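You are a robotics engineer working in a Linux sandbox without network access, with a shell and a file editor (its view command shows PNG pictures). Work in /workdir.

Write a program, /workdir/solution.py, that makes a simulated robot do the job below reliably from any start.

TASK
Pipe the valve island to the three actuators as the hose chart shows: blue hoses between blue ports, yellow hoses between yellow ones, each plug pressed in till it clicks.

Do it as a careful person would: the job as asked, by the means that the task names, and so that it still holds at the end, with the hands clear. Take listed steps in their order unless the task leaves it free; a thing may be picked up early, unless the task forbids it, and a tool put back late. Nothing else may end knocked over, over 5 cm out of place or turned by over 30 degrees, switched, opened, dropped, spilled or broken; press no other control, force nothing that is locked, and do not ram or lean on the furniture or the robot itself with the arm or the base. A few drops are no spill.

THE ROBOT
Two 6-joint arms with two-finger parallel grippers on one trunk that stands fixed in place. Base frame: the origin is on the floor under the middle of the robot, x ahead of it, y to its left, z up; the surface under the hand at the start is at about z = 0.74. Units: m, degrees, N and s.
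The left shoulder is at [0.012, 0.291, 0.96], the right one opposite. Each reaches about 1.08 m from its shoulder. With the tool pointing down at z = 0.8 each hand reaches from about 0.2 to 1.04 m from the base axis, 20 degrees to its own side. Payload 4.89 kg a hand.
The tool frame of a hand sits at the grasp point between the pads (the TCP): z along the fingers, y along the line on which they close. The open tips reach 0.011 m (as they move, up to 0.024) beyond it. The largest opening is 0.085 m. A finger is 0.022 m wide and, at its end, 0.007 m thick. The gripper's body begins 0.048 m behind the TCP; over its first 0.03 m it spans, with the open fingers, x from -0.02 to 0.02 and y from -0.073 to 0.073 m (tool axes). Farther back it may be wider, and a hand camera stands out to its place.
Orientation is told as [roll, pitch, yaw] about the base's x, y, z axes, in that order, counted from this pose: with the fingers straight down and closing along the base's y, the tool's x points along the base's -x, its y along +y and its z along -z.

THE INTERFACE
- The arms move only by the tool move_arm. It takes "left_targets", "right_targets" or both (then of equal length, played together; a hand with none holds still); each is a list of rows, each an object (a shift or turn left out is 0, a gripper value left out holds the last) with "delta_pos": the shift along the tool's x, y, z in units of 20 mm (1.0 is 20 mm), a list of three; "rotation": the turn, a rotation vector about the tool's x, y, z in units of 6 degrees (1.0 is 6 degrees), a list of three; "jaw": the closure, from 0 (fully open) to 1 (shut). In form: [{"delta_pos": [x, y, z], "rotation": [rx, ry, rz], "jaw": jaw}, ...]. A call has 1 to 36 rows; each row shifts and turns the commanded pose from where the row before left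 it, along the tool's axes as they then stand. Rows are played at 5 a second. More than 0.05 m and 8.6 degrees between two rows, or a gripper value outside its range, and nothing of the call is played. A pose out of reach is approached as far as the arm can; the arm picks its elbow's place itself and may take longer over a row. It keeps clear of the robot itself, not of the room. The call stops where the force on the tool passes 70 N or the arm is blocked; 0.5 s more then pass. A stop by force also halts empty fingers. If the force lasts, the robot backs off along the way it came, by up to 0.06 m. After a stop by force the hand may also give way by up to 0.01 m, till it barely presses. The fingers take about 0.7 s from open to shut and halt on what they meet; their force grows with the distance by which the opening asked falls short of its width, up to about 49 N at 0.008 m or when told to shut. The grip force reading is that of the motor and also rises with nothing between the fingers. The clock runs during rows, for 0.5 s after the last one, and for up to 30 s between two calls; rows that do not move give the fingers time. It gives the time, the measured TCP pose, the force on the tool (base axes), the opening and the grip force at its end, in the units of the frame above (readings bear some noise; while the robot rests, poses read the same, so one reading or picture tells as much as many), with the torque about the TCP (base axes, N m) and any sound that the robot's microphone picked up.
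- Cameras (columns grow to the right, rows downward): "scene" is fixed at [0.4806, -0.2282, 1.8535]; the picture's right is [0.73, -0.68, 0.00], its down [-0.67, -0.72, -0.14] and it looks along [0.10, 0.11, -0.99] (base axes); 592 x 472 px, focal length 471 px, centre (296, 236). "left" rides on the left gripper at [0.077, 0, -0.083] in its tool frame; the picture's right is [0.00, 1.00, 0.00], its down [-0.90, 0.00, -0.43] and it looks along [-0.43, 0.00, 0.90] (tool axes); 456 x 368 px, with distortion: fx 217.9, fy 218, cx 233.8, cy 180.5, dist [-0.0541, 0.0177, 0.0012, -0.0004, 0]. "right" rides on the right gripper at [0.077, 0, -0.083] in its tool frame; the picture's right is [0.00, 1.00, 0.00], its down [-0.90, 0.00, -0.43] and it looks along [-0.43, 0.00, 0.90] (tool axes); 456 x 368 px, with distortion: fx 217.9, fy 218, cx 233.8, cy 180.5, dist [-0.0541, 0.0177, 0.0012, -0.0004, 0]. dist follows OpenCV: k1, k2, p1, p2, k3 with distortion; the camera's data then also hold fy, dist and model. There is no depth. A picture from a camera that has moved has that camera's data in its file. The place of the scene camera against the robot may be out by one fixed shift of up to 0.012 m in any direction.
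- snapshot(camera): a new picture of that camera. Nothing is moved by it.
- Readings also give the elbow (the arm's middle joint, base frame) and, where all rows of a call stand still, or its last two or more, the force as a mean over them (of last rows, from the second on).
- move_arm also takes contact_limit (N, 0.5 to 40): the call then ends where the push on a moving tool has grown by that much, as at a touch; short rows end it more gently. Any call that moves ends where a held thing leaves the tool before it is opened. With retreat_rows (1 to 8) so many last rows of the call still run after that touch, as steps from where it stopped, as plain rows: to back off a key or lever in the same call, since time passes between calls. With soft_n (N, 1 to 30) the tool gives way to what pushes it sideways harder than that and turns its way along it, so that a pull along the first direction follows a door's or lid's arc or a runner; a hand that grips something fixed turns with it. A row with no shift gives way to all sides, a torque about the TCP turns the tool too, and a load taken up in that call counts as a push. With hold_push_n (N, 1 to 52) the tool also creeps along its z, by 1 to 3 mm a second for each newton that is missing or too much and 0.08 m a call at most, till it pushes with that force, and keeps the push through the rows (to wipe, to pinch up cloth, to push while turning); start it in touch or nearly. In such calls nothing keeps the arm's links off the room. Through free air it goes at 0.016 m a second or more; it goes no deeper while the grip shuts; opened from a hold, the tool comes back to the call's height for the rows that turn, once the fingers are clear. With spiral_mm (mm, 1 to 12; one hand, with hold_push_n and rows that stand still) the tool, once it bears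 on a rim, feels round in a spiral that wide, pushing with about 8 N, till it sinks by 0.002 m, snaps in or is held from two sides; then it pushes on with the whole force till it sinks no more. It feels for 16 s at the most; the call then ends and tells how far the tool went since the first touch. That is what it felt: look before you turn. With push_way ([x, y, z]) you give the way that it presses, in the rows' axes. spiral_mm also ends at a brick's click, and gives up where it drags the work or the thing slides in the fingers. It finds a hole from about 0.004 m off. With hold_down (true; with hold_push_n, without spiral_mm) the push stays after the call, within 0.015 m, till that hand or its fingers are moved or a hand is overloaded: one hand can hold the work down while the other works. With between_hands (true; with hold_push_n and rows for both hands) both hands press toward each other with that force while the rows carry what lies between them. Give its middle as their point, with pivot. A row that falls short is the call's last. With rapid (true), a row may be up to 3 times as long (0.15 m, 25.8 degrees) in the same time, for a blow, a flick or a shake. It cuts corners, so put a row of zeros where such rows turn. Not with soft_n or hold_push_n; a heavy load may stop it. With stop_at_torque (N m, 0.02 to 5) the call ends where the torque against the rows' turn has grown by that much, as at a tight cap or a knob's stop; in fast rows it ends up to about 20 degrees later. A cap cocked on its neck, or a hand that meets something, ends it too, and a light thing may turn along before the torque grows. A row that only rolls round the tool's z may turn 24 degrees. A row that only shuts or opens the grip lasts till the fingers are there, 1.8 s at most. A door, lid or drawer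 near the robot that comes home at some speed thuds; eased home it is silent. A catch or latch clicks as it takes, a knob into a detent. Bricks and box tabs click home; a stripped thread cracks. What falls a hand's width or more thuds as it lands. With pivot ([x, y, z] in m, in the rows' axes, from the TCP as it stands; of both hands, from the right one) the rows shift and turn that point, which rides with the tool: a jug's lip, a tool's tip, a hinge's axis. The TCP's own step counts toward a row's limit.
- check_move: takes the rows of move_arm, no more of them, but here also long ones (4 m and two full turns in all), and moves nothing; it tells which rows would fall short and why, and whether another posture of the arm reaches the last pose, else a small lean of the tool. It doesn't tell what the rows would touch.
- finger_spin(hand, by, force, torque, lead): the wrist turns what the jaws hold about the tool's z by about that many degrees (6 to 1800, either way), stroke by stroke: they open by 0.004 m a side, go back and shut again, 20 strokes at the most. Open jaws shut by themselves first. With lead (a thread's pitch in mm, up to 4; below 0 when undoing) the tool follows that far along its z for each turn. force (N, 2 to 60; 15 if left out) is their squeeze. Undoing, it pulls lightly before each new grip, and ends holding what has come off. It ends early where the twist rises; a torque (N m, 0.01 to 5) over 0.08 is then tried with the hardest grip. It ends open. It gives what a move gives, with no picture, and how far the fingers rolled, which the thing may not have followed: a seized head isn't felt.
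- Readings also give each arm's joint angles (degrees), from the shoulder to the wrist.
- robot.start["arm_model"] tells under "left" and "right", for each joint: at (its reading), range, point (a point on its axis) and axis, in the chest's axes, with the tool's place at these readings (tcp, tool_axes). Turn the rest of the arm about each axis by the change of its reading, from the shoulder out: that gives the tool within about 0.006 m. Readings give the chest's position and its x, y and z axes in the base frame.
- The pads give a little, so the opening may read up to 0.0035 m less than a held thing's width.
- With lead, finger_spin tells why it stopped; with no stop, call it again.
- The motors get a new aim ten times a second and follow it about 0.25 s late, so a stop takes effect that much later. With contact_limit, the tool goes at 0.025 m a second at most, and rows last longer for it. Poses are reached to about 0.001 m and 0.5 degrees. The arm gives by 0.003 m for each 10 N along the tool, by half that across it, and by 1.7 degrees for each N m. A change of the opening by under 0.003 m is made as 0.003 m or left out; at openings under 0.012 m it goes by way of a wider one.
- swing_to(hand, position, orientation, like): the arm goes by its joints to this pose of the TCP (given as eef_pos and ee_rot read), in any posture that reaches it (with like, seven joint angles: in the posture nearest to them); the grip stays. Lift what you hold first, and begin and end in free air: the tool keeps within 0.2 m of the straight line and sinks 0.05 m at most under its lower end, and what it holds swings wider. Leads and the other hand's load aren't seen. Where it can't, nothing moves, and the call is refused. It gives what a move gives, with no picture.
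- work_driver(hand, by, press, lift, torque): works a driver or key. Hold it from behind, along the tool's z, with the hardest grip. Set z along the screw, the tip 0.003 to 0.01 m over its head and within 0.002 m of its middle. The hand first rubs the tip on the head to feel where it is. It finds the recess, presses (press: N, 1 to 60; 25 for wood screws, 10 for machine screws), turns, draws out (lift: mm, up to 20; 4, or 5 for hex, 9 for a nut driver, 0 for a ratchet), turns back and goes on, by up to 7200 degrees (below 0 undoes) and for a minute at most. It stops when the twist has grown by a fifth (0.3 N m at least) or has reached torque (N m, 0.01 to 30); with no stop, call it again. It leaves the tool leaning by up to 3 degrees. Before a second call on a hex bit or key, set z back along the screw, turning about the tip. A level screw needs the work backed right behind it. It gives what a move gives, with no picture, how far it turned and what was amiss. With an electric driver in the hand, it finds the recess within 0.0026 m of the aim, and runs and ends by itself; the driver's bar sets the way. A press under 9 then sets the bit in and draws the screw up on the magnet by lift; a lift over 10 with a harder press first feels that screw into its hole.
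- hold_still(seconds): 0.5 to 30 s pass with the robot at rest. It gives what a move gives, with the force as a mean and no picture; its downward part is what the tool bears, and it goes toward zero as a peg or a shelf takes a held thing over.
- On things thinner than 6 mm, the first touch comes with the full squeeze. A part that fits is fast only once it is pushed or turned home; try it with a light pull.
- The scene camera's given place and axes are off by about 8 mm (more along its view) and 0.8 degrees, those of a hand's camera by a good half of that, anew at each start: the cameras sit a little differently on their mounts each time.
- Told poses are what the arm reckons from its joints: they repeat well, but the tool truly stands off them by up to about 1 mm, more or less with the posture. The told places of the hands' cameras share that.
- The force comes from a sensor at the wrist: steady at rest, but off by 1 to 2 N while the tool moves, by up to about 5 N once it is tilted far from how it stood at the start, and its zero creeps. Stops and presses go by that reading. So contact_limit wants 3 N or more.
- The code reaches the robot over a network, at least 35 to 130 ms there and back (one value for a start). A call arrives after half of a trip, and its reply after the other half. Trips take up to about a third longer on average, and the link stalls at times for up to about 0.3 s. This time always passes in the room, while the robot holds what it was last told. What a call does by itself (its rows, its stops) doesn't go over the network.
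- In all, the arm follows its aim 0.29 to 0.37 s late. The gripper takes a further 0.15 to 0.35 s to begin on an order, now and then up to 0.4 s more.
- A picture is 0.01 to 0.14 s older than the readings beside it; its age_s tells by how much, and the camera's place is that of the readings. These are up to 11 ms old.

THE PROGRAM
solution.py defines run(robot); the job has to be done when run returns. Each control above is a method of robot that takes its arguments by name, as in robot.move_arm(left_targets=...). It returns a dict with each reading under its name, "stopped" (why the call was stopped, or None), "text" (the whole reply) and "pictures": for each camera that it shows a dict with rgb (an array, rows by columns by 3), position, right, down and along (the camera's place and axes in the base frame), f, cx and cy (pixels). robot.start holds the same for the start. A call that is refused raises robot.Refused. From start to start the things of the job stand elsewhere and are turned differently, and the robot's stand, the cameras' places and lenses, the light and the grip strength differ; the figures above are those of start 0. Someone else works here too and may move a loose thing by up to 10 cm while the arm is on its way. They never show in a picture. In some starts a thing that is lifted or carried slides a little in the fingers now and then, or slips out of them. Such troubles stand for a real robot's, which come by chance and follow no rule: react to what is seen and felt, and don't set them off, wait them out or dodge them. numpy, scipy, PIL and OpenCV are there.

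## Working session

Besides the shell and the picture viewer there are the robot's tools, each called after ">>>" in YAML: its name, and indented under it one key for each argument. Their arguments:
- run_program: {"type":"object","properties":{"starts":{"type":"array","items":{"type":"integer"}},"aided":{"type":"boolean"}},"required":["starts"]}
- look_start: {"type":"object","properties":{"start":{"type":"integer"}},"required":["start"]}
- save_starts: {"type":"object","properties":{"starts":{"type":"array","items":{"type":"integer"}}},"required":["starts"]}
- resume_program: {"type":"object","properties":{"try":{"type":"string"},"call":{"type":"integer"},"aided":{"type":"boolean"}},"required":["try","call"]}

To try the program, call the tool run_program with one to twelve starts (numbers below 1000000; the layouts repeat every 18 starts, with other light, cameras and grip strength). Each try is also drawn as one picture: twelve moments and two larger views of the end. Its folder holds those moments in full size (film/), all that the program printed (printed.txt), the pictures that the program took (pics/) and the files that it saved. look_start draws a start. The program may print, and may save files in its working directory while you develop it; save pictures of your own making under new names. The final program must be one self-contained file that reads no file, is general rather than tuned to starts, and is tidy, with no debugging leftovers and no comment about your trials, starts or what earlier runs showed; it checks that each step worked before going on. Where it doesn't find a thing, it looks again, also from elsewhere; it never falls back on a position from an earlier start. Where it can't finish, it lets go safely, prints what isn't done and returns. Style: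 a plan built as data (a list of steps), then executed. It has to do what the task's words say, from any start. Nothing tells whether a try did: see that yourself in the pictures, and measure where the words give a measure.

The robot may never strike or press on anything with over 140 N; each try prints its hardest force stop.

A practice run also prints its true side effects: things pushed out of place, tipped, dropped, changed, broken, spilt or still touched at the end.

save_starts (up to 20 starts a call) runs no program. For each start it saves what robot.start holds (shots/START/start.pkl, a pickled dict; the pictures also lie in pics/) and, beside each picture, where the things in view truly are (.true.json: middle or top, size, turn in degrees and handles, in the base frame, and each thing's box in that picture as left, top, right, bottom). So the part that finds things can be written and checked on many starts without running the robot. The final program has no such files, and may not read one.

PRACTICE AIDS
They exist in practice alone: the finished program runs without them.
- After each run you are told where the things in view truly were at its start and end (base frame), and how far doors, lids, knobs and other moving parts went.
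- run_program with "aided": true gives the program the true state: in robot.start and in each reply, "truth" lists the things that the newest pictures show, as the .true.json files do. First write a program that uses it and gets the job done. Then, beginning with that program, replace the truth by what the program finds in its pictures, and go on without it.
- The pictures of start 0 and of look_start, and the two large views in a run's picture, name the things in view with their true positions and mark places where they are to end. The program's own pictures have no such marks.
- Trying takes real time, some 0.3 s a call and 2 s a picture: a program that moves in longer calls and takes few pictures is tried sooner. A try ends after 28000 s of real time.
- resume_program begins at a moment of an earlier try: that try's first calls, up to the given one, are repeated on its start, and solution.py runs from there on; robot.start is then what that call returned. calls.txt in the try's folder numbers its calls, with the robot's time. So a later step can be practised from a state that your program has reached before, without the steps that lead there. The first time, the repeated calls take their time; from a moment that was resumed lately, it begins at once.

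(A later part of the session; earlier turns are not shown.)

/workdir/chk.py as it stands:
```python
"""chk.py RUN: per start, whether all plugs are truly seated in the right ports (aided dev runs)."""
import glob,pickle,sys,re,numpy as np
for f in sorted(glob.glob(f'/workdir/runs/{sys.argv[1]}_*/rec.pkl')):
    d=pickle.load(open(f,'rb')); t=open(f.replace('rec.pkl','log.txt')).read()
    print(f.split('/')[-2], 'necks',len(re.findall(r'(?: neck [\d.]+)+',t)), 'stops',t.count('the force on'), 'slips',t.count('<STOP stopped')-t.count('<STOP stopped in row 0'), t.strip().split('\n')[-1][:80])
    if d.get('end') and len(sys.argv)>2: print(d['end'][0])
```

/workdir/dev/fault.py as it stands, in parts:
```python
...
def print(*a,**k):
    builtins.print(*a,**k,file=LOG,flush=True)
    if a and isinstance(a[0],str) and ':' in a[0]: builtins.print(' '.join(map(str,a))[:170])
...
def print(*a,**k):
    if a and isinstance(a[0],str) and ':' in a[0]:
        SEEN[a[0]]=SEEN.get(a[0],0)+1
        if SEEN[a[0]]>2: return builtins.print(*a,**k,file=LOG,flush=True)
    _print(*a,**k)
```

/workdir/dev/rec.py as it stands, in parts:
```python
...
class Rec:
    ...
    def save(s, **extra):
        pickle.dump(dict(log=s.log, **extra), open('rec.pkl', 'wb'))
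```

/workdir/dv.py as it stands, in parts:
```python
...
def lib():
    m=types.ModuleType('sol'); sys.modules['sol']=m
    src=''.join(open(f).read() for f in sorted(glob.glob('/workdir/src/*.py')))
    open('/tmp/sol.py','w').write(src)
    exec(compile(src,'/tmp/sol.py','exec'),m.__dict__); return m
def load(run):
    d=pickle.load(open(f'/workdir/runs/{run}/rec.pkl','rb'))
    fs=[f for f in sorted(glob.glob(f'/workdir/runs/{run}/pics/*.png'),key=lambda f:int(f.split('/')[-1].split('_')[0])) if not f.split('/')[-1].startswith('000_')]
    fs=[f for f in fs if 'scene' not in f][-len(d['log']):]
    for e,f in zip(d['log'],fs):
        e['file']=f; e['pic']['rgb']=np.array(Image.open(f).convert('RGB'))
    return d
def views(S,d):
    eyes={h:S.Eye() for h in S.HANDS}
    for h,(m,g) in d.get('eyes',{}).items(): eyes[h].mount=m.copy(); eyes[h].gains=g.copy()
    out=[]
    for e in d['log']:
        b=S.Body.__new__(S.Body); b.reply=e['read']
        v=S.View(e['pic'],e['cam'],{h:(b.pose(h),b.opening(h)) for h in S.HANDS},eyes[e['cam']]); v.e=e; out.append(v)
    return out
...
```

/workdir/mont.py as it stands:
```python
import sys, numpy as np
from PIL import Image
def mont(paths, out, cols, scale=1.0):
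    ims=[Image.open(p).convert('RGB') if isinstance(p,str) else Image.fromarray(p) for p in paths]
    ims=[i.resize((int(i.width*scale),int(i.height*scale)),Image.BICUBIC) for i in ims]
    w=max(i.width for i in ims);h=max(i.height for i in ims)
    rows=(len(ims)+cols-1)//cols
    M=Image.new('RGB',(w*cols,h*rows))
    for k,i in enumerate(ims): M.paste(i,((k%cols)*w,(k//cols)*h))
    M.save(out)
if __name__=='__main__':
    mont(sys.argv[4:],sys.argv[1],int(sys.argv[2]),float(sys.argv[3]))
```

>>> run_program:
  starts: [198,199,200,201,203,206,209,213,215]
  aided: true

```text
start 198: the program ran to its end; ended at 628 s after 416 calls; force stops 0; side effects: none; picture: runs/028_start198/film.png
truly, at the start (base frame, m): blue air hose middle [0.522, 0.093, 0.744]; blue hose plug middle [0.518, -0.095, 0.747], turned -180.0 degrees; blue hose plug middle [0.517, 0.281, 0.747], turned 0.0 degrees; blue air hose middle [0.564, 0.088, 0.744]; blue hose plug middle [0.561, -0.1, 0.747], turned -179.0 degrees; blue hose plug middle [0.557, 0.276, 0.747], turned 1.0 degrees; blue air hose middle [0.657, 0.063, 0.744]; blue hose plug middle [0.639, -0.124, 0.747], turned 176.0 degrees; blue hose plug middle [0.665, 0.251, 0.747], turned -4.0 degrees; yellow air hose middle [0.51, -0.395, 0.744]; yellow hose plug middle [0.507, -0.207, 0.747], turned 0.0 degrees; yellow hose plug middle [0.505, -0.583, 0.747], turned 180.0 degrees; yellow air hose middle [0.563, -0.423, 0.744]; yellow hose plug middle [0.555, -0.235, 0.747], turned 1.0 degrees; yellow hose plug middle [0.562, -0.611, 0.747], turned -179.0 degrees; yellow air hose middle [0.63, -0.398, 0.744]
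truly, at the end (base frame, m): blue air hose middle [0.742, -0.21, 0.909]; blue hose plug middle [0.78, -0.302, 0.834], turned -133.0 degrees; blue hose plug middle [0.688, -0.132, 0.806], turned 82.0 degrees; blue air hose middle [0.74, -0.086, 0.917]; blue hose plug middle [0.78, -0.132, 0.834], turned -133.0 degrees; blue hose plug middle [0.688, -0.058, 0.806], turned 83.0 degrees; blue air hose middle [0.739, -0.089, 0.892]; blue hose plug middle [0.688, -0.206, 0.806], turned 160.0 degrees; blue hose plug middle [0.78, 0.038, 0.834], turned 42.0 degrees; yellow air hose middle [0.742, -0.242, 0.908]; yellow hose plug middle [0.688, -0.168, 0.806], turned 79.0 degrees; yellow hose plug middle [0.78, -0.338, 0.834], turned -161.0 degrees; yellow air hose middle [0.739, -0.113, 0.915]; yellow hose plug middle [0.688, -0.094, 0.806], turned 80.0 degrees; yellow hose plug middle [0.78, -0.168, 0.834], turned -162.0 degrees; yellow air hose middle [0.739, -0.125, 0.893]
done: all plugs were heard to snap home

start 199: the program ran to its end; ended at 630 s after 409 calls; force stops 0; side effects: none; picture: runs/028_start199/film.png
truly, at the start (base frame, m): blue air hose middle [0.525, 0.176, 0.744]; blue hose plug middle [0.53, -0.012, 0.747], turned -177.0 degrees; blue hose plug middle [0.51, 0.364, 0.747], turned 3.0 degrees; blue air hose middle [0.573, 0.114, 0.744]; blue hose plug middle [0.576, -0.074, 0.747], turned -178.0 degrees; blue hose plug middle [0.561, 0.302, 0.747], turned 2.0 degrees; blue air hose middle [0.717, 0.142, 0.744]; blue hose plug middle [0.736, -0.045, 0.747], turned -173.0 degrees; blue hose plug middle [0.689, 0.328, 0.747], turned 7.0 degrees; yellow air hose middle [0.532, -0.313, 0.744]; yellow hose plug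 middle [0.519, -0.125, 0.747], turned 2.0 degrees; yellow hose plug middle [0.535, -0.501, 0.747], turned -178.0 degrees; yellow air hose middle [0.58, -0.334, 0.744]; yellow hose plug middle [0.576, -0.146, 0.747], turned 0.0 degrees; yellow hose plug middle [0.576, -0.522, 0.747], turned 180.0 degrees; yellow air hose middle [0.638, -0.275, 0.744]
truly, at the end (base frame, m): blue air hose middle [0.742, -0.16, 0.909]; blue hose plug middle [0.78, -0.252, 0.834], turned -133.0 degrees; blue hose plug middle [0.688, -0.082, 0.806], turned 91.0 degrees; blue air hose middle [0.741, -0.034, 0.916]; blue hose plug middle [0.78, -0.082, 0.834], turned -132.0 degrees; blue hose plug middle [0.688, -0.008, 0.806], turned 104.0 degrees; blue air hose middle [0.741, -0.039, 0.892]; blue hose plug middle [0.688, -0.156, 0.806], turned 159.0 degrees; blue hose plug middle [0.78, 0.088, 0.834], turned 41.0 degrees; yellow air hose middle [0.742, -0.192, 0.908]; yellow hose plug middle [0.688, -0.118, 0.806], turned 80.0 degrees; yellow hose plug middle [0.78, -0.288, 0.834], turned -164.0 degrees; yellow air hose middle [0.735, -0.064, 0.916]; yellow hose plug middle [0.688, -0.044, 0.806], turned 81.0 degrees; yellow hose plug middle [0.78, -0.118, 0.834], turned -137.0 degrees; yellow air hose middle [0.739, -0.075, 0.892]
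done: all plugs were heard to snap home

start 200: the program ran to its end; ended at 750 s after 443 calls; force stops 0; side effects: none; picture: runs/028_start200/film.png
truly, at the start (base frame, m): blue air hose middle [0.529, 0.181, 0.744]; blue hose plug middle [0.538, -0.007, 0.747], turned -176.0 degrees; blue hose plug middle [0.511, 0.368, 0.747], turned 4.0 degrees; blue air hose middle [0.57, 0.111, 0.744]; blue hose plug middle [0.569, -0.077, 0.747], turned -179.0 degrees; blue hose plug middle [0.561, 0.299, 0.747], turned 1.0 degrees; blue air hose middle [0.599, 0.174, 0.744]; blue hose plug middle [0.616, -0.013, 0.747], turned -173.0 degrees; blue hose plug middle [0.573, 0.36, 0.747], turned 7.0 degrees; yellow air hose middle [0.518, -0.353, 0.744]; yellow hose plug middle [0.517, -0.165, 0.747], turned -1.0 degrees; yellow hose plug middle [0.51, -0.541, 0.747], turned 179.0 degrees; yellow air hose middle [0.57, -0.334, 0.744]; yellow hose plug middle [0.556, -0.146, 0.747], turned 3.0 degrees; yellow hose plug middle [0.575, -0.522, 0.747], turned -177.0 degrees; yellow air hose middle [0.627, -0.375, 0.744]
truly, at the end (base frame, m): blue air hose middle [0.742, -0.161, 0.909]; blue hose plug middle [0.78, -0.252, 0.834], turned -132.0 degrees; blue hose plug middle [0.688, -0.082, 0.806], turned 81.0 degrees; blue air hose middle [0.74, -0.035, 0.917]; blue hose plug middle [0.78, -0.082, 0.834], turned -132.0 degrees; blue hose plug middle [0.688, -0.008, 0.806], turned 91.0 degrees; blue air hose middle [0.738, -0.039, 0.893]; blue hose plug middle [0.688, -0.156, 0.806], turned 160.0 degrees; blue hose plug middle [0.78, 0.087, 0.834], turned 13.0 degrees; yellow air hose middle [0.74, -0.193, 0.909]; yellow hose plug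 middle [0.688, -0.118, 0.806], turned 80.0 degrees; yellow hose plug middle [0.78, -0.288, 0.834], turned -153.0 degrees; yellow air hose middle [0.742, -0.061, 0.913]; yellow hose plug middle [0.688, -0.044, 0.806], turned 81.0 degrees; yellow hose plug middle [0.78, -0.118, 0.834], turned -162.0 degrees; yellow air hose middle [0.739, -0.075, 0.893]
yellow hose of valve 1: a plug sits badly in the fingers
done: all plugs were heard to snap home

start 201: the program ran to its end; ended at 734 s after 464 calls; force stops 0; side effects: none; picture: runs/028_start201/film.png
truly, at the start (base frame, m): blue air hose middle [0.578, 0.109, 0.744]; blue hose plug middle [0.581, -0.079, 0.747], turned -178.0 degrees; blue hose plug middle [0.566, 0.297, 0.747], turned 2.0 degrees; blue air hose middle [0.626, 0.063, 0.744]; blue hose plug middle [0.62, -0.125, 0.747], turned 180.0 degrees; blue hose plug middle [0.621, 0.251, 0.747], turned 0.0 degrees; blue air hose middle [0.755, 0.065, 0.747]; blue hose plug middle [0.776, -0.122, 0.747], turned 2.0 degrees; blue hose plug middle [0.735, 0.253, 0.747], turned 165.0 degrees; yellow air hose middle [0.578, -0.349, 0.744]; yellow hose plug middle [0.575, -0.161, 0.747], turned 0.0 degrees; yellow hose plug middle [0.573, -0.537, 0.747], turned 180.0 degrees; yellow air hose middle [0.644, -0.308, 0.744]; yellow hose plug middle [0.665, -0.122, 0.747], turned -8.0 degrees; yellow hose plug middle [0.613, -0.494, 0.747], turned 172.0 degrees; yellow air hose middle [0.775, -0.265, 0.747]
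truly, at the end (base frame, m): blue air hose middle [0.79, -0.086, 0.917]; blue hose plug middle [0.83, -0.132, 0.834], turned -132.0 degrees; blue hose plug middle [0.738, -0.058, 0.806], turned 81.0 degrees; blue air hose middle [0.79, -0.089, 0.892]; blue hose plug middle [0.738, -0.206, 0.806], turned 160.0 degrees; blue hose plug middle [0.83, 0.038, 0.834], turned 43.0 degrees; blue air hose middle [0.787, -0.21, 0.909]; blue hose plug middle [0.83, -0.302, 0.834], turned -13.0 degrees; blue hose plug middle [0.738, -0.132, 0.806], turned 19.0 degrees; yellow air hose middle [0.792, -0.112, 0.914]; yellow hose plug middle [0.738, -0.094, 0.806], turned 80.0 degrees; yellow hose plug middle [0.83, -0.168, 0.834], turned 179.0 degrees; yellow air hose middle [0.789, -0.125, 0.893]; yellow hose plug middle [0.83, 0.001, 0.834], turned 12.0 degrees; yellow hose plug middle [0.738, -0.242, 0.806], turned 162.0 degrees; yellow air hose middle [0.792, -0.246, 0.908]
yellow hose of valve 1: the hanging plug was not caught
blue hose of valve 2: a plug sits badly in the fingers
yellow hose of valve 2: a plug sits badly in the fingers
done: all plugs were heard to snap home

start 203: the program ran to its end; ended at 685 s after 423 calls; force stops 0; side effects: none; picture: runs/028_start203/film.png
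truly, at the start (base frame, m): blue air hose middle [0.513, 0.051, 0.744]; blue hose plug middle [0.507, -0.138, 0.747], turned 180.0 degrees; blue hose plug middle [0.509, 0.238, 0.747], turned 0.0 degrees; blue air hose middle [0.608, 0.095, 0.744]; blue hose plug middle [0.602, -0.093, 0.747], turned 180.0 degrees; blue hose plug middle [0.604, 0.283, 0.747], turned 0.0 degrees; blue air hose middle [0.649, 0.034, 0.744]; blue hose plug middle [0.637, -0.153, 0.747], turned 178.0 degrees; blue hose plug middle [0.652, 0.222, 0.747], turned -2.0 degrees; yellow air hose middle [0.52, -0.448, 0.744]; yellow hose plug middle [0.518, -0.26, 0.747], turned -1.0 degrees; yellow hose plug middle [0.512, -0.636, 0.747], turned 179.0 degrees; yellow air hose middle [0.628, -0.485, 0.744]; yellow hose plug middle [0.556, -0.314, 0.747], turned 27.0 degrees; yellow hose plug middle [0.662, -0.668, 0.747], turned -174.0 degrees; yellow air hose middle [0.619, -0.405, 0.747]
truly, at the end (base frame, m): blue air hose middle [0.741, -0.26, 0.909]; blue hose plug middle [0.78, -0.352, 0.834], turned -132.0 degrees; blue hose plug middle [0.688, -0.182, 0.806], turned 80.0 degrees; blue air hose middle [0.74, -0.137, 0.917]; blue hose plug middle [0.78, -0.182, 0.834], turned -132.0 degrees; blue hose plug middle [0.688, -0.108, 0.806], turned 80.0 degrees; blue air hose middle [0.741, -0.138, 0.892]; blue hose plug middle [0.688, -0.256, 0.806], turned 159.0 degrees; blue hose plug middle [0.78, -0.012, 0.834], turned 69.0 degrees; yellow air hose middle [0.741, -0.292, 0.908]; yellow hose plug middle [0.688, -0.218, 0.806], turned 80.0 degrees; yellow hose plug middle [0.78, -0.388, 0.834], turned -161.0 degrees; yellow air hose middle [0.74, -0.175, 0.892]; yellow hose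 plug middle [0.78, -0.048, 0.834], turned 12.0 degrees; yellow hose plug middle [0.688, -0.292, 0.806], turned 160.0 degrees; yellow air hose middle [0.737, -0.163, 0.915]
done: all plugs were heard to snap home

start 206: the program ran to its end; ended at 803 s after 488 calls; force stops 0; side effects: none; picture: runs/028_start206/film.png
truly, at the start (base frame, m): blue air hose middle [0.541, 0.204, 0.744]; blue hose plug middle [0.537, 0.016, 0.747], turned -180.0 degrees; blue hose plug middle [0.535, 0.392, 0.747], turned 0.0 degrees; blue air hose middle [0.624, 0.279, 0.747]; blue hose plug middle [0.566, 0.1, 0.747], turned 165.0 degrees; blue hose plug middle [0.668, 0.462, 0.747], turned -15.0 degrees; blue air hose middle [0.593, 0.224, 0.744]; blue hose plug middle [0.578, 0.036, 0.747], turned 176.0 degrees; blue hose plug middle [0.6, 0.412, 0.747], turned -5.0 degrees; yellow air hose middle [0.539, -0.27, 0.744]; yellow hose plug middle [0.535, -0.082, 0.747], turned 0.0 degrees; yellow hose plug middle [0.535, -0.458, 0.747], turned 180.0 degrees; yellow air hose middle [0.58, -0.234, 0.744]; yellow hose plug middle [0.576, -0.046, 0.747], turned 0.0 degrees; yellow hose plug middle [0.576, -0.422, 0.747], turned 180.0 degrees; yellow air hose middle [0.646, -0.273, 0.744]
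truly, at the end (base frame, m): blue air hose middle [0.743, -0.059, 0.908]; blue hose plug middle [0.78, -0.152, 0.834], turned -132.0 degrees; blue hose plug middle [0.688, 0.018, 0.806], turned 95.0 degrees; blue air hose middle [0.74, 0.061, 0.892]; blue hose plug middle [0.688, -0.056, 0.806], turned 160.0 degrees; blue hose plug middle [0.78, 0.188, 0.834], turned 62.0 degrees; blue air hose middle [0.74, 0.064, 0.917]; blue hose plug middle [0.78, 0.018, 0.834], turned -132.0 degrees; blue hose plug middle [0.688, 0.092, 0.806], turned 81.0 degrees; yellow air hose middle [0.738, -0.092, 0.909]; yellow hose plug middle [0.688, -0.018, 0.806], turned 80.0 degrees; yellow hose plug middle [0.78, -0.188, 0.834], turned -132.0 degrees; yellow air hose middle [0.739, 0.037, 0.915]; yellow hose plug middle [0.688, 0.056, 0.806], turned 80.0 degrees; yellow hose plug middle [0.78, -0.018, 0.834], turned -160.0 degrees; yellow air hose middle [0.74, 0.024, 0.892]
done: all plugs were heard to snap home

start 209: the program ran to its end; ended at 845 s after 525 calls; force stops 0; side effects: none; picture: runs/028_start209/film.png
truly, at the start (base frame, m): blue air hose middle [0.524, 0.177, 0.744]; blue hose plug middle [0.527, -0.011, 0.747], turned -178.0 degrees; blue hose plug middle [0.513, 0.365, 0.747], turned 2.0 degrees; blue air hose middle [0.577, 0.159, 0.744]; blue hose plug middle [0.572, -0.029, 0.747], turned 180.0 degrees; blue hose plug middle [0.573, 0.347, 0.747], turned 0.0 degrees; blue air hose middle [0.613, 0.223, 0.744]; blue hose plug middle [0.636, 0.036, 0.747], turned -172.0 degrees; blue hose plug middle [0.582, 0.408, 0.747], turned 8.0 degrees; yellow air hose middle [0.522, -0.328, 0.744]; yellow hose plug middle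 [0.524, -0.14, 0.747], turned -2.0 degrees; yellow hose plug middle [0.511, -0.515, 0.747], turned 178.0 degrees; yellow air hose middle [0.57, -0.313, 0.744]; yellow hose plug middle [0.567, -0.125, 0.747], turned 0.0 degrees; yellow hose plug middle [0.564, -0.501, 0.747], turned 180.0 degrees; yellow air hose middle [0.616, -0.295, 0.744]
truly, at the end (base frame, m): blue air hose middle [0.743, -0.108, 0.909]; blue hose plug middle [0.78, -0.202, 0.834], turned -133.0 degrees; blue hose plug middle [0.688, -0.032, 0.806], turned 109.0 degrees; blue air hose middle [0.741, 0.016, 0.917]; blue hose plug middle [0.78, -0.032, 0.834], turned -133.0 degrees; blue hose plug middle [0.688, 0.042, 0.806], turned 99.0 degrees; blue air hose middle [0.739, 0.011, 0.892]; blue hose plug middle [0.688, -0.106, 0.806], turned 160.0 degrees; blue hose plug middle [0.78, 0.138, 0.834], turned 33.0 degrees; yellow air hose middle [0.742, -0.142, 0.908]; yellow hose plug middle [0.688, -0.068, 0.806], turned 80.0 degrees; yellow hose plug middle [0.78, -0.238, 0.834], turned -164.0 degrees; yellow air hose middle [0.741, -0.014, 0.915]; yellow hose plug middle [0.688, 0.006, 0.806], turned 80.0 degrees; yellow hose plug middle [0.78, -0.068, 0.834], turned -176.0 degrees; yellow air hose middle [0.739, -0.025, 0.893]
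yellow hose of valve 3: a plug did not go into its port
done: all plugs were heard to snap home

start 213: the program ran to its end; ended at 745 s after 496 calls; force stops 0; side effects: none; picture: runs/028_start213/film.png
truly, at the start (base frame, m): blue air hose middle [0.72, 0.241, 0.744]; blue hose plug middle [0.682, 0.057, 0.747], turned 168.0 degrees; blue hose plug middle [0.733, 0.427, 0.747], turned -2.0 degrees; blue air hose middle [0.732, 0.166, 0.747]; blue hose plug middle [0.718, -0.019, 0.747], turned 170.0 degrees; blue hose plug middle [0.698, 0.348, 0.747], turned 19.0 degrees; blue air hose middle [0.881, 0.237, 0.744]; blue hose plug middle [0.883, 0.049, 0.747], turned -178.0 degrees; blue hose plug middle [0.869, 0.425, 0.747], turned 2.0 degrees; yellow air hose middle [0.676, -0.316, 0.744]; yellow hose plug middle [0.664, -0.129, 0.747], turned 2.0 degrees; yellow hose plug middle [0.679, -0.505, 0.747], turned -178.0 degrees; yellow air hose middle [0.8, -0.203, 0.747]; yellow hose plug middle [0.766, -0.018, 0.747], turned -75.0 degrees; yellow hose plug middle [0.816, -0.39, 0.747], turned -174.0 degrees; yellow air hose middle [0.874, -0.299, 0.744]
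truly, at the end (base frame, m): blue air hose middle [0.89, 0.013, 0.917]; blue hose plug middle [0.93, -0.032, 0.834], turned -132.0 degrees; blue hose plug middle [0.838, 0.042, 0.806], turned 80.0 degrees; blue air hose middle [0.895, -0.108, 0.908]; blue hose plug middle [0.93, -0.202, 0.834], turned -132.0 degrees; blue hose plug middle [0.838, -0.032, 0.806], turned 81.0 degrees; blue air hose middle [0.89, 0.011, 0.892]; blue hose plug middle [0.838, -0.106, 0.806], turned 159.0 degrees; blue hose plug middle [0.93, 0.138, 0.834], turned 39.0 degrees; yellow air hose middle [0.899, -0.143, 0.905]; yellow hose plug middle [0.93, -0.238, 0.834], turned 180.0 degrees; yellow hose plug middle [0.838, -0.068, 0.806], turned 20.0 degrees; yellow air hose middle [0.883, -0.015, 0.915]; yellow hose plug middle [0.838, 0.006, 0.806], turned 139.0 degrees; yellow hose plug middle [0.93, -0.068, 0.834], turned 164.0 degrees; yellow air hose middle [0.889, -0.025, 0.893]
done: all plugs were heard to snap home

start 215: the program ran to its end; ended at 1799 s after 1248 calls; force stops 0; side effects: none; picture: runs/028_start215/film.png
truly, at the start (base frame, m): blue air hose middle [0.62, 0.102, 0.744]; blue hose plug middle [0.62, -0.086, 0.747], turned -179.0 degrees; blue hose plug middle [0.611, 0.29, 0.747], turned 1.0 degrees; blue air hose middle [0.652, 0.164, 0.744]; blue hose plug middle [0.663, -0.024, 0.747], turned -175.0 degrees; blue hose plug middle [0.632, 0.351, 0.747], turned 5.0 degrees; blue air hose middle [0.727, 0.182, 0.744]; blue hose plug middle [0.723, -0.006, 0.747], turned -180.0 degrees; blue hose plug middle [0.722, 0.37, 0.747], turned 0.0 degrees; yellow air hose middle [0.627, -0.368, 0.744]; yellow hose plug middle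 [0.608, -0.181, 0.747], turned 4.0 degrees; yellow hose plug middle [0.637, -0.556, 0.747], turned -176.0 degrees; yellow air hose middle [0.7, -0.254, 0.744]; yellow hose plug middle [0.728, -0.068, 0.747], turned -10.0 degrees; yellow hose plug middle [0.663, -0.438, 0.747], turned 170.0 degrees; yellow air hose middle [0.776, -0.318, 0.745]
truly, at the end (base frame, m): blue air hose middle [0.843, -0.16, 0.909]; blue hose plug middle [0.88, -0.252, 0.834], turned -133.0 degrees; blue hose plug middle [0.788, -0.082, 0.806], turned 79.0 degrees; blue air hose middle [0.838, -0.037, 0.917]; blue hose plug middle [0.88, -0.082, 0.834], turned -132.0 degrees; blue hose plug middle [0.788, -0.008, 0.806], turned 81.0 degrees; blue air hose middle [0.839, -0.039, 0.892]; blue hose plug middle [0.788, -0.156, 0.806], turned 160.0 degrees; blue hose plug middle [0.88, 0.088, 0.834], turned 32.0 degrees; yellow air hose middle [0.833, -0.066, 0.916]; yellow hose plug middle [0.788, -0.044, 0.806], turned 80.0 degrees; yellow hose plug middle [0.88, -0.118, 0.834], turned -132.0 degrees; yellow air hose middle [0.839, -0.075, 0.893]; yellow hose plug middle [0.88, 0.051, 0.834], turned 11.0 degrees; yellow hose plug middle [0.788, -0.192, 0.806], turned 159.0 degrees; yellow air hose middle [0.727, 0.096, 0.765]
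yellow hose of valve 2: a plug has slid in the fingers
yellow hose of valve 2: a plug sits badly in the fingers
yellow hose of valve 2: the other end does not hang free
yellow hose of valve 2: the other end does not hang free
yellow hose of valve 2: the other end does not hang free
yellow hose of valve 2: the other end does not hang free
yellow hose of valve 2: the other end does not hang free
yellow hose of valve 2: the other end does not hang free
yellow hose of valve 2: the other end does not hang free
yellow hose of valve 2: the other end does not hang free
yellow hose of valve 2: the other end does not hang free
yellow hose of valve 2: the other end does not hang free
yellow hose of valve 2: the other end does not hang free
yellow hose of valve 2: the other end does not hang free
yellow hose of valve 2: the other end does not hang free
yellow hose of valve 2: the other end does not hang free
not done: yellow hose of valve 2
```

```bash
cd /workdir; python3 chk.py 028; sed -n '/yellow hose of valve 2 /,$p' runs/028_start215/log.txt | cut -c1-230 | head -60
```

```text
028_start198 necks 0 stops 0 slips 0  depth 15.4done: all plugs were heard to snap home
028_start199 necks 0 stops 0 slips 0  depth 14.0done: all plugs were heard to snap home
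028_start200 necks 0 stops 0 slips 0  depth 15.9done: all plugs were heard to snap home
028_start201 necks 0 stops 0 slips 0  depth 14.5done: all plugs were heard to snap home
028_start203 necks 0 stops 0 slips 0  depth 14.4done: all plugs were heard to snap home
028_start206 necks 0 stops 0 slips 0  depth 16.4done: all plugs were heard to snap home
028_start209 necks 0 stops 0 slips 0  depth 15.3done: all plugs were heard to snap home
028_start213 necks 0 stops 0 slips 0  depth 16.4done: all plugs were heard to snap home
028_start215 necks 0 stops 0 slips 0 not done: yellow hose of valve 2
 depth 12.7yellow hose of valve 2 543.8 355
 pick right 50 [ 0.855 -0.507] 298
 hang right (90, 0) [-98. 157.  -1.] [-0.04 -0.04  1.  ] 385
 grip l 14.1 fwd 0.6 up -0.8 1deg m0.98 grip r 16.0 fwd -2.7 up -1.3 3deg m0.98 hover l -3.0 -0.64yellow hose of valve 2: a plug has slid in the fingers
 at call 394
 grip l 3.8 fwd -21.4 up -12.2 19deg m0.93 grip r 14.1 fwd -16.5 up -8.9 38deg m0.97yellow hose of valve 2: a plug sits badly in the fingers
 at call 403
 hang left (90, 0) None None 420
 hang left (140, 0) None None 439
 hang left (90, -30) None None 457
yellow hose of valve 2: the other end does not hang free
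 at call 459
 hang left (90, 0) None None 478
 hang left (140, 0) None None 497
 hang left (90, -30) None None 515
yellow hose of valve 2: the other end does not hang free
 at call 517
 hang left (90, 0) None None 536
 hang left (140, 0) None None 555
 hang left (90, -30) None None 573
yellow hose of valve 2: the other end does not hang free
 at call 575
 hang left (90, 0) None None 594
 hang left (140, 0) None None 613
 hang left (90, -30) None None 631
yellow hose of valve 2: the other end does not hang free
 at call 633
 hang left (90, 0) None None 652
 hang left (140, 0) None None 671
 hang left (90, -30) None None 689
yellow hose of valve 2: the other end does not hang free
 at call 691
 hang left (90, 0) None None 710
 hang left (140, 0) None None 729
 hang left (90, -30) None None 747
yellow hose of valve 2: the other end does not hang free
 at call 749
 pick left 50 [0.79 0.41] 119
 hang left (90, 0) None None 792
 hang left (140, 0) None None 811
 hang left (90, -30) None None 829
yellow hose of valve 2: the other end does not hang free
 at call 831
 hang left (90, 0) None None 850
 hang left (140, 0) None None 869
 hang left (90, -30) None None 887
yellow hose of valve 2: the other end does not hang free
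 at call 889
 hang left (90, 0) None None 908
 hang left (140, 0) None None 927
 hang left (90, -30) None None 945
yellow hose of valve 2: the other end does not hang free
 at call 947
 hang left (90, 0) None None 966
 hang left (140, 0) None None 985
 hang left (90, -30) None None 1003
yellow hose of valve 2: the other end does not hang free
 at call 1005
 hang left (90, 0) None None 1024
 hang left (140, 0) None None 1043
```

```bash
cd /workdir && cat > /tmp/st.py <<'E'
import glob,re,sys,collections
C=collections.Counter()
for f in sorted(glob.glob(f'runs/{sys.argv[1]}*/log.txt')):
    t=open(f).read(); t=re.sub(r'<[^>]*>','',t); out=[]
    for m in re.finditer(r'((?: neck [\d.]+)*)((?: -?\d+~-?\d+N/-?[\d.]+)*)( snap -?\d+~-?\d+N/-?[\d.]+)? ([lr])\n',t):
        n=len(m.group(2).split()); k=('N' if m.group(1) else '')+str(n)+('' if m.group(3) else 'x'); out.append(m.group(4)+k); C[k]+=1
    print(f.split('/')[1][4:].ljust(9),' '.join(out))
print(C)
E
python3 /tmp/st.py 028; grep -h -B3 "did not go into" runs/028_start209/log.txt | cut -c1-500
```

```text
start198  r4 l2 r2 l1 l2 r2 l1 r1 l2 r1 l2 r2
start199  r4 l2 r3 l1 l2 r1 l2 r2 l1 r1 l1 r2
start200  r3 l2 r2 l3 l2 r3 l3 r2 l4 r2 l2 r2
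start201  r3 l2 r2 l2 l3 r1 l1 r3 l1 r2 l2 r2
start203  r3 l2 r2 l4 l3 r2 l1 r2 l1 r2 l2 r2
start206  r2 l2 r2 l2 l3 r2 l2 r1 l1 r2 l2 r2
start209  r2 l4x l1 r1 l3 l2 r2 l2 r1 l2 r2 l2 r3
start213  r2 l1 r2 l1 l4 r4x r1 l2 r2 l2 r2 l2 r2
start215  r2 l1 r2 l3 l1 r2 l3 r2 l3 r1
Counter({'2': 60, '1': 25, '3': 16, '4': 5, '4x': 2})
 pick right 50 [ 0.607 -0.478] 268
 hang right (90, 0) [-93. 162.   7.] [-0.05  0.04  1.  ] 85
 grip l 13.9 fwd 7.8 up -3.6 4deg m0.97 grip r 16.1 fwd 0.8 up 0.9 1deg m0.98 hover r -0.4 -0.00 hover l 0.2 -0.05 [2.9 4.3] in r [0.  0.4] 
 [-0.7 -0.7] [-0.5 -0.5] [-0.5 -0.5] [-0.3 -0.6] [-0.5 -0.6] [-0.5 -0.5] [-0.7 -0.6] [-0.7 -0.7] [-0.7 -0.7] [-0.4 -0.4] [-0.4 -0.4] [-0.4 -0.5] [-0.7 -0.7] [-0.3 -0.3] [-0.6 -0.5] [-0.5 -0.3] [-0.4 -0.5] [-0.5 -0.5]yellow hose of valve 3: a plug did not go into its port
```

```bash
cd /workdir && cat > /tmp/t.py <<'E'
import sys; sys.path.insert(0,'/workdir')
from dv import *
S=lib(); d=load('028_start215'); V=views(S,d)
sel=[v for v in V if v.e['call'] in range(386,412) or v.e['call'] in range(779,786)]
ims=[]
for v in sel[:16]:
    im=v.e['pic']['rgb'].copy(); cv2.putText(im,f"{v.e['call']} {v.hand} {v.e['who'][2]}",(5,20),0,.6,(255,0,0),2); ims.append(im)
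while len(ims)%4: ims.append(np.zeros_like(ims[0]))
Image.fromarray(np.vstack([np.hstack(ims[i:i+4]) for i in range(0,len(ims),4)])).save('/workdir/v/a.png')
for v in V:
    if v.e['call'] in list(range(386,425))+list(range(770,795)):
        print(v.e['call'],v.e['who'][2],[(t['name'][:6],np.round(t.get('middle',t.get('top')),3).tolist()) for t in v.e['truth'] if 'yellow hose plug' in t['name'] and abs(t.get('middle')[2]-.806)>.0015 and abs(t.get('middle')[2]-.834)>.0015])
E
python3 /tmp/t.py
```

```text
Traceback (most recent call last):
  File "/tmp/t.py", line 12, in <module>
    print(v.e['call'],v.e['who'][2],[(t['name'][:6],np.round(t.get('middle',t.get('top')),3).tolist()) for t in v.e['truth'] if 'yellow hose plug' in t['name'] and abs(t.get('middle')[2]-.806)>.0015 and abs(t.get('middle')[2]-.834)>.0015])
                                                                                                                                                                        ~~~~~~~~~~~~~~~^^^
TypeError: 'NoneType' object is not subscriptable
```

View /workdir/v/a.png

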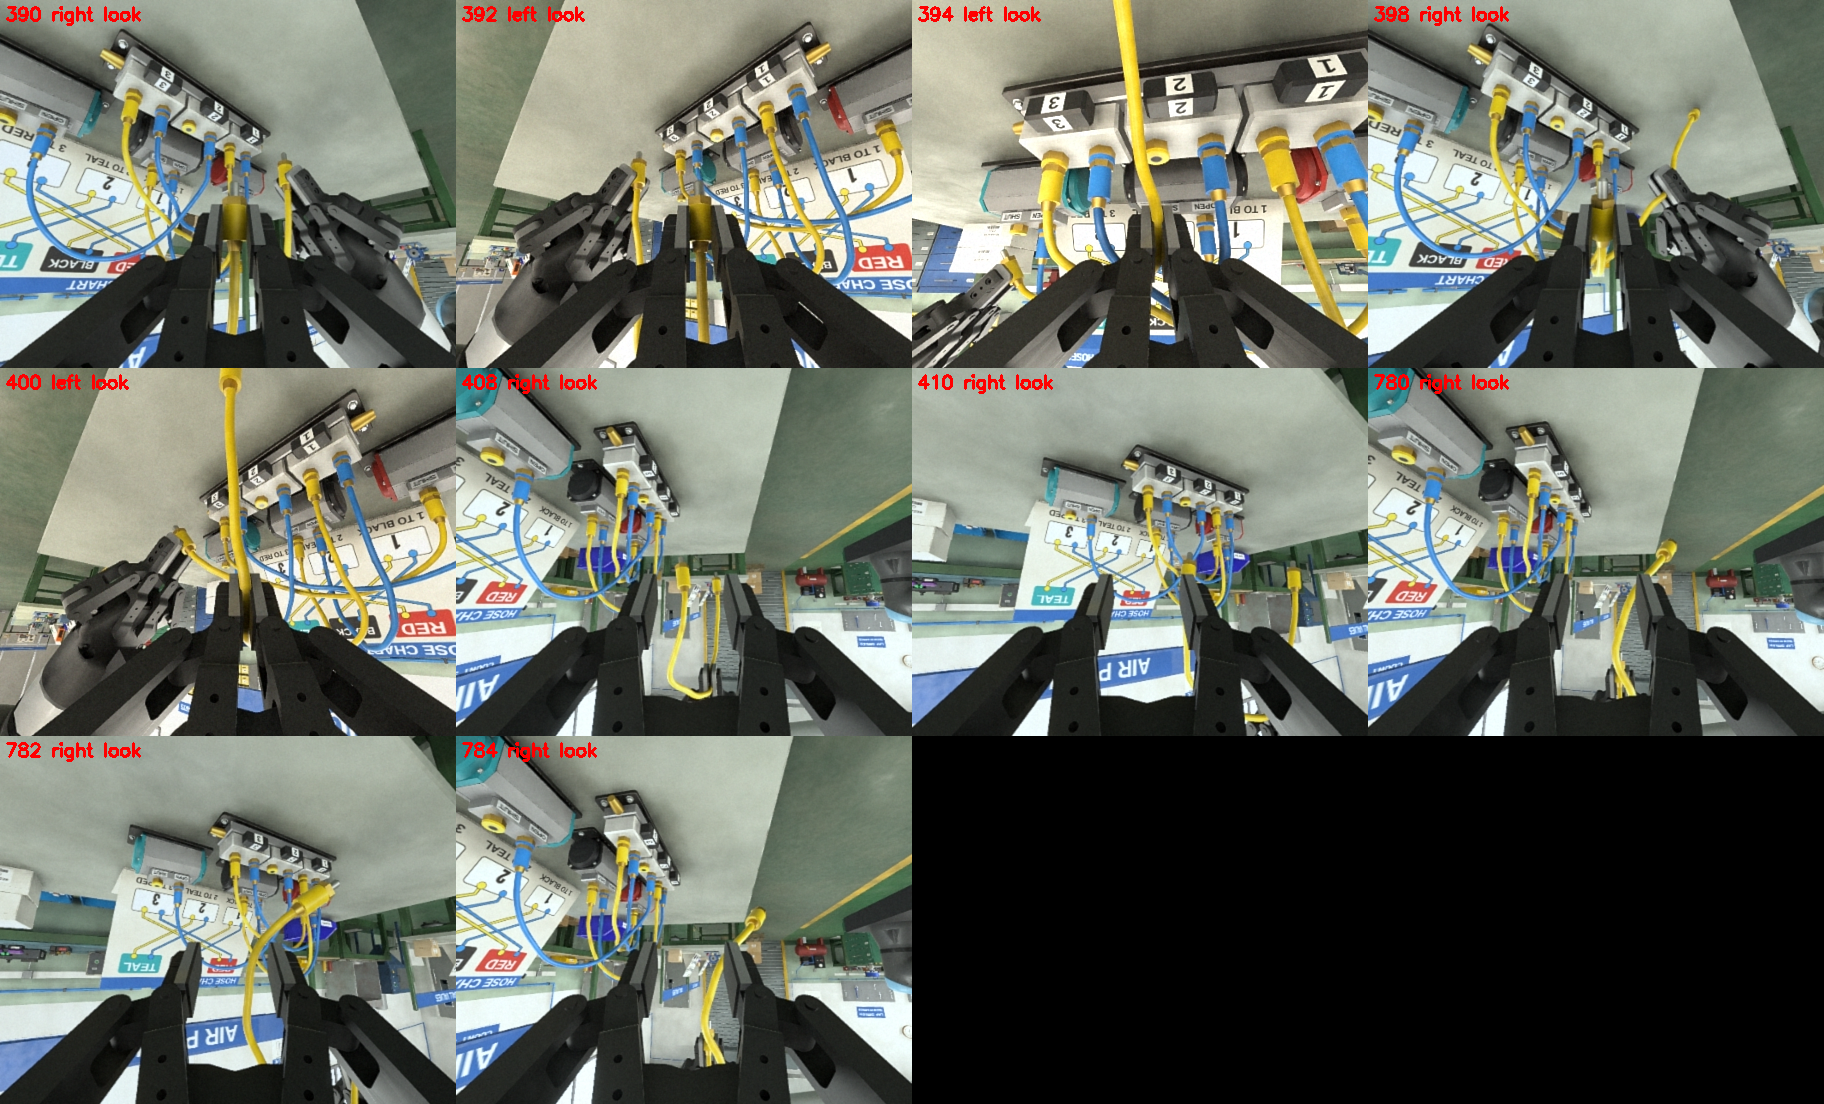

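```bash
cd /workdir && cat src/20_view.py src/24_plugs.py; cat > /tmp/t.py <<'E'
import pickle
d=pickle.load(open('/workdir/runs/028_start215/rec.pkl','rb'))
e=[e for e in d['log'] if e['call']==782][0]
for t in e['truth']:
    if 'yellow' in t['name'] and 'hose' in t['name']: print(t)
E
python3 /tmp/t.py | cut -c1-330
```

```text
# ----------------------------------------------------------------- cameras

class Eye:
    """What is learnt about one hand camera: its mount's error and its colour cast."""

    def __init__(self):
        self.mount = np.zeros(6)
        self.gains = np.ones(3, np.float32)


class View:
    """One picture of a hand camera, with the hands as they stood."""

    def __init__(self, picture, hand, hands, eye):
        self.hand, self.hands, self.eye = hand, hands, eye
        axes = np.stack([picture[name] for name in ("right", "down", "along")], axis=1)
        self.told = Pose(np.array(picture["position"], float), axes)
        self.matrix = np.array([[picture["f"], 0, picture["cx"]],
                                [0, picture.get("fy", picture["f"]), picture["cy"]], [0, 0, 1.0]])
        self.dist = np.array(picture.get("dist", np.zeros(5)), float)
        self.raw = np.asarray(picture["rgb"])
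        self.size = np.array(self.raw.shape[1::-1])

    @property
    def camera(self):
        return Pose(self.told.to_base(self.eye.mount[3:]), self.told.rot @ turn(self.eye.mount[:3]))

    @cached_property
    def rgb(self):
        return self.raw.astype(np.float32) * self.eye.gains

    @cached_property
    def tint(self):
        """For each hose colour, how fully each pixel shows it, from 0 to 1."""
        warm, green = chroma(self.rgb)
        brightness = self.rgb.sum(axis=-1) + 25
        hues = {"blue": -warm - 2.5 * np.maximum(np.abs(green) - 0.03, 0),
                "yellow": warm - 2.5 * np.maximum(np.abs(green - 0.28 * warm - 0.008) - 0.033, 0)}
        maps = {}
        for colour, hue in hues.items():
            gloss = 0.6 * np.clip(brightness - 540, 0, 130) * np.clip((hue - 0.035) / 0.03, 0, 1)
            strength = np.maximum(hue, 0) * brightness + gloss
            nearby = cv2.blur(cv2.dilate(cv2.blur(strength, (2, 2)), np.ones((9, 9))), (5, 5))
            maps[colour] = np.minimum(strength / np.maximum(0.8 * nearby, 0.17 * brightness + 6), 1)
        return maps

    def project(self, points):
        local = self.camera.to_tool(points)
        depth = np.maximum(local[..., 2], 1e-3)
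        x, y = np.clip(local[..., 0] / depth, -3, 3), np.clip(local[..., 1] / depth, -3, 3)
        k1, k2, p1, p2, k3 = self.dist
        r2 = x * x + y * y
        scale = 1 + r2 * (k1 + r2 * (k2 + r2 * k3))
        bent = np.stack([x * scale + 2 * p1 * x * y + p2 * (r2 + 2 * x * x),
                         y * scale + 2 * p2 * x * y + p1 * (r2 + 2 * y * y)], axis=-1)
        return bent * np.diag(self.matrix)[:2] + self.matrix[:2, 2]

    def rays(self, pixels):
        pixels = np.asarray(pixels, float)
        flat = cv2.undistortPoints(pixels.reshape(-1, 1, 2), self.matrix, self.dist).reshape(-1, 2)
        rays = unit(np.c_[flat, np.ones(len(flat))] @ self.camera.rot.T)
        return rays.reshape(pixels.shape[:-1] + (3,))

    def on_level(self, pixels, z):
        origin, rays = self.camera.pos, self.rays(pixels)
        return origin + rays * ((z - origin[2]) / rays[..., 2:])

    def sample(self, image, points):
        """The image's values at a two-dimensional array of points."""
        pixels = self.project(points).astype(np.float32)
        return cv2.remap(image, pixels[..., 0], pixels[..., 1], cv2.INTER_LINEAR)

    def shows(self, points, margin=6):
        """Whether points lie in the picture and clear of the own gripper."""
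        pixels = self.project(points)
        inside = np.all((pixels > margin) & (pixels < self.size - margin), axis=-1)
        finger = 1800 * self.hands[self.hand][1] / 2 + 12
        aside = np.maximum(np.abs(np.abs(pixels[..., 0] - self.matrix[0, 2]) - finger) - 22, 0)
        edge = self.matrix[1, 2] + 330 * self.hands[self.hand][1] + np.minimum(0.45 * aside, 70)
        return inside & (pixels[..., 1] < edge - margin)


def chroma(rgb):
    """Red against blue, and green against both, as shares of the brightness."""
    red, green, blue = np.moveaxis(rgb, -1, 0)
    total = red + green + blue + 25
    return (red - blue) / total, (green - (red + blue) / 2) / total


def level_grid(centre, half_x, half_y, cell):
    """Points on the level plane round a centre; the first index runs along x."""
    xs, ys = (np.arange(-round(half / cell), round(half / cell) + 1) * cell for half in (half_x, half_y))
    x, y = np.meshgrid(xs, ys, indexing="ij")
    return np.stack([x, y, np.zeros_like(x)], axis=-1) + centre


def peaks(score, window, least):
    """Indices of the local maxima of a map, best first."""
    found = np.argwhere((score == ndimage.maximum_filter(score, window)) & (score > least))
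    return sorted(map(tuple, found), key=lambda at: -score[at])


def balance_white(view):
    """Sets a camera's gains so that the bench top comes out neutral grey."""
    bench_top = level_grid([0.72, -0.1, TABLE_Z], 0.14, 0.4, 0.005)
    pixels = view.sample(view.raw, bench_top)[view.shows(bench_top)].astype(np.float32)
    grey = np.median(pixels, axis=0)
    for _ in range(3):
        ratios = np.log((pixels + 1) / grey)
        alike = (np.ptp(ratios, axis=1) < 0.12) & (np.abs(ratios.mean(axis=1)) < 0.3)
        grey = pixels[alike].mean(axis=0) if alike.any() else grey
    view.eye.gains = (150 / grey).astype(np.float32)


# ------------------------------------------------------------------- plugs

@dataclass
class Plug:
    tip: np.ndarray
    back: np.ndarray

    def at(self, behind_tip):
        return self.tip + behind_tip * self.back

    @property
    def sleeve(self):
        return self.at(SLEEVE_MIDDLE)

    def to_base(self, pose):
        return Plug(pose.to_base(self.tip), pose.rot @ self.back)

    def to_tool(self, pose):
        return Plug(pose.to_tool(self.tip), self.back @ pose.rot)


def scan_for_plugs(view, colour, grid, angles):
    """Plugs that lie in the plane of a grid, best first.

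    An angle of zero has the hose leave along the grid's first index."""
    first, second = grid[1, 0] - grid[0, 0], grid[0, 1] - grid[0, 0]
    cell = 1000 * length(first)
    flat = view.sample(view.tint[colour], grid)
    cells = np.argwhere((ndimage.gaussian_filter(flat, 3.5 / cell) > 0.6) & view.shows(grid))
    cos, sin = np.cos(np.radians(angles))[:, None], np.sin(np.radians(angles))[:, None]

    def strip(start, end, aside):
        along = np.linspace(start, end, 6)
        steps = np.stack([along * cos - aside * sin, along * sin + aside * cos]) / cell
        return ndimage.map_coordinates(flat, cells.T[:, :, None, None] + steps[:, None], order=1).mean(axis=-1)

    def both(start, end, aside):
        return np.minimum(strip(start, end, aside), strip(start, end, -aside))

    hose = np.max([strip(18, 29, aside) for aside in (-2, 0, 2)], axis=0)
    scores = (both(-9, 9, 5.3) - 0.6 * both(-9, 9, 11) - 0.6 * both(15, 25, 7.5)
              - 0.8 * strip(-28, -20, 0) - 0.8 * np.maximum(0.6 - hose, 0))
    best, which = np.zeros(flat.shape), np.zeros(flat.shape, int)
    best[tuple(cells.T)], which[tuple(cells.T)] = scores.max(axis=1), scores.argmax(axis=1)
    found = []
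    for at in peaks(best, int(18 / cell) | 1, 0.4):
        back = unit(cos[which[at]] * first + sin[which[at]] * second)
        found.append((Plug(grid[at] - SLEEVE_MIDDLE * back, back), float(best[at])))
    return found


def box_distance(origin, rays, low, high):
    """How far along each ray a box begins; infinite where the ray misses it."""
    with np.errstate(divide="ignore"):
        ends = np.stack([(low - origin) / rays, (high - origin) / rays])
    enter, leave = ends.min(axis=0).max(axis=-1), ends.max(axis=0).min(axis=-1)
    return np.where((enter < leave) & (leave > 0), enter, np.inf)


def finger_distance(view, rays):
    """How far along each ray of a view the nearest finger of either hand lies."""
    nearest = np.full(rays.shape[:-1], np.inf)
    for pose, opening in view.hands.values():
        origin, local = pose.to_tool(view.camera.pos), rays @ pose.rot
        tips = 0.0255 - 0.0125 * (opening / 0.085) ** 3
        for sign in (-1, 1):
            for half, thick, behind, front in ((0.012, 0.009, 0.04, 0.0), (0.015, 0.03, 0.08, 0.036)):
                sides = np.sort(sign * (opening / 2 - 0.0012 + np.array([0, thick])))
                low, high = [-half, sides[0], tips - behind], [half, sides[1], tips - front]
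                nearest = np.minimum(nearest, box_distance(origin, local, np.array(low), np.array(high)))
    return nearest


def cover(origin, rays, plug, parts):
    """How much of each ray's pixel these cylinders of a plug cover, from 0 to 1."""
    aside = unit(np.cross(rays, plug.back))
    along = np.cross(aside, rays)
    lengthwise, endwise = along @ plug.back, np.abs(rays @ plug.back)
    offset = origin - plug.tip
    off_axis, from_tip = np.abs(aside @ offset), along @ offset
    outside = np.inf
    for start, end, radius in parts:
        bulge = endwise * np.sqrt(np.maximum(radius ** 2 - off_axis ** 2, 1e-9))
        beyond = np.abs(from_tip - lengthwise * (start + end) / 2) - lengthwise * (end - start) / 2 - bulge
        outside = np.minimum(outside, np.maximum(off_axis - radius, beyond))
    return 0.5 - 0.5 * np.tanh(outside / (0.005 * length(offset)))


def fit_plug(views, colour, guess, holder=None, prior=None):
    """Fits a plug's place and direction to pictures; gives the plug and how well it matches (up to 1).

    With a holder the plug rides in that hand and is given in its tool frame."""
    def placed(plug, view):
        return plug.to_base(view.hands[holder][0]) if holder else plug

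    def patch(view, plug):
        ends = view.project([plug.at(0.0), plug.at(0.055)])
        margin = 3.5 / length(plug.sleeve - view.camera.pos)
        low, high = np.clip([ends.min(axis=0) - margin, ends.max(axis=0) + margin], 0, view.size - 1).astype(int)
        pixels = np.mgrid[low[0]:high[0] + 1, low[1]:high[1] + 1].reshape(2, -1).T
        rays = view.rays(pixels)
        keep = cover(view.camera.pos, rays, plug, [(0.008, 0.041, 0.0115), (0.04, 0.05, 0.008)]) > 0.5
        level = rays - np.outer(rays @ plug.back, plug.back)
        to_axis = level @ (plug.sleeve - view.camera.pos) / np.sum(level ** 2, axis=1)
        keep &= finger_distance(view, rays) > to_axis
        column, row = pixels[keep].T
        return rays[keep], [view.tint[c][row, column] for c in COLOURS]

    def drawn(view, rays, plug):
        parts = [(HEX, "yellow", 0.8), (SLEEVE, colour, 1.0), (CRIMP, "yellow", 0.8), (HOSE_END, colour, 1.0)]
        if (view.camera.pos - plug.sleeve) @ plug.back < 0:
            parts.reverse()
        tints = {c: np.zeros(len(rays)) for c in COLOURS}
        for part, shade, strength in parts:
            covered = cover(view.camera.pos, rays, plug, [part])
            for c in COLOURS:
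                tints[c] += covered * ((c == shade) * strength - tints[c])
        return [tints[c] for c in COLOURS]

    def varied(x):
        back = unit(start.back + 40 * x[3:] @ np.array(across(start.back)))
        return Plug(start.sleeve + x[:3] - SLEEVE_MIDDLE * back, back)

    def misses(x):
        plug = varied(x)
        parts = [model - seen for view, (rays, tints) in zip(views, patches)
                 for model, seen in zip(drawn(view, rays, placed(plug, view)), tints)]
        parts += [60 * (plug.sleeve - guess.sleeve), plug.back - guess.back] + ([prior(plug)] if prior else [])
        return np.concatenate(parts)

    start = guess
    for _ in range(2):
        patches = [patch(view, placed(start, view)) for view in views]
        if min(len(rays) for rays, _ in patches) < 20:
            return guess, 0.0
        fit = least_squares(misses, np.zeros(5), x_scale=0.001, max_nfev=25)
        start = varied(fit.x)
    matches = []
    for view, (rays, tints) in zip(views, patches):
        model = np.concatenate(drawn(view, rays, placed(start, view)))
        matches.append(1 - np.sum((model - np.concatenate(tints)) ** 2) / max(np.sum(model ** 2), 1))
    return start, float(min(matches))
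{'name': 'yellow air hose', 'centre': [0.833, -0.066, 0.916], 'corners': [[0.881, -0.118, 0.883], [0.88, -0.112, 0.903], [0.805, -0.026, 0.944], [0.787, -0.044, 0.833]], 'top_z': 0.975}
{'name': 'yellow hose plug', 'centre': [0.788, -0.044, 0.806], 'size': [0.014, 0.016, 0.044], 'yaw': 80.0, 'tilt': 1, 'foot_top_z': [0.784, 0.828]}
{'name': 'yellow hose plug', 'centre': [0.88, -0.118, 0.834], 'size': [0.014, 0.016, 0.044], 'yaw': -132.0, 'tilt': 0, 'foot_top_z': [0.812, 0.856]}
{'name': 'yellow air hose', 'centre': [0.839, -0.075, 0.893], 'corners': [[0.788, -0.192, 0.826], [0.88, 0.051, 0.854], [0.88, 0.051, 0.854], [0.788, -0.192, 0.826]], 'top_z': 0.922}
{'name': 'yellow hose plug', 'centre': [0.88, 0.051, 0.834], 'size': [0.014, 0.016, 0.044], 'yaw': 11.0, 'tilt': 1, 'foot_top_z': [0.812, 0.856]}
{'name': 'yellow hose plug', 'centre': [0.788, -0.192, 0.806], 'size': [0.014, 0.016, 0.044], 'yaw': 159.0, 'tilt': 1, 'foot_top_z': [0.784, 0.828]}
{'name': 'yellow air hose', 'centre': [0.663, -0.207, 1.041], 'corners': [[0.672, -0.25, 0.996], [0.683, -0.108, 1.068], [0.683, -0.108, 1.068], [0.633, -0.241, 0.925]], 'top_z': 1.11}
```

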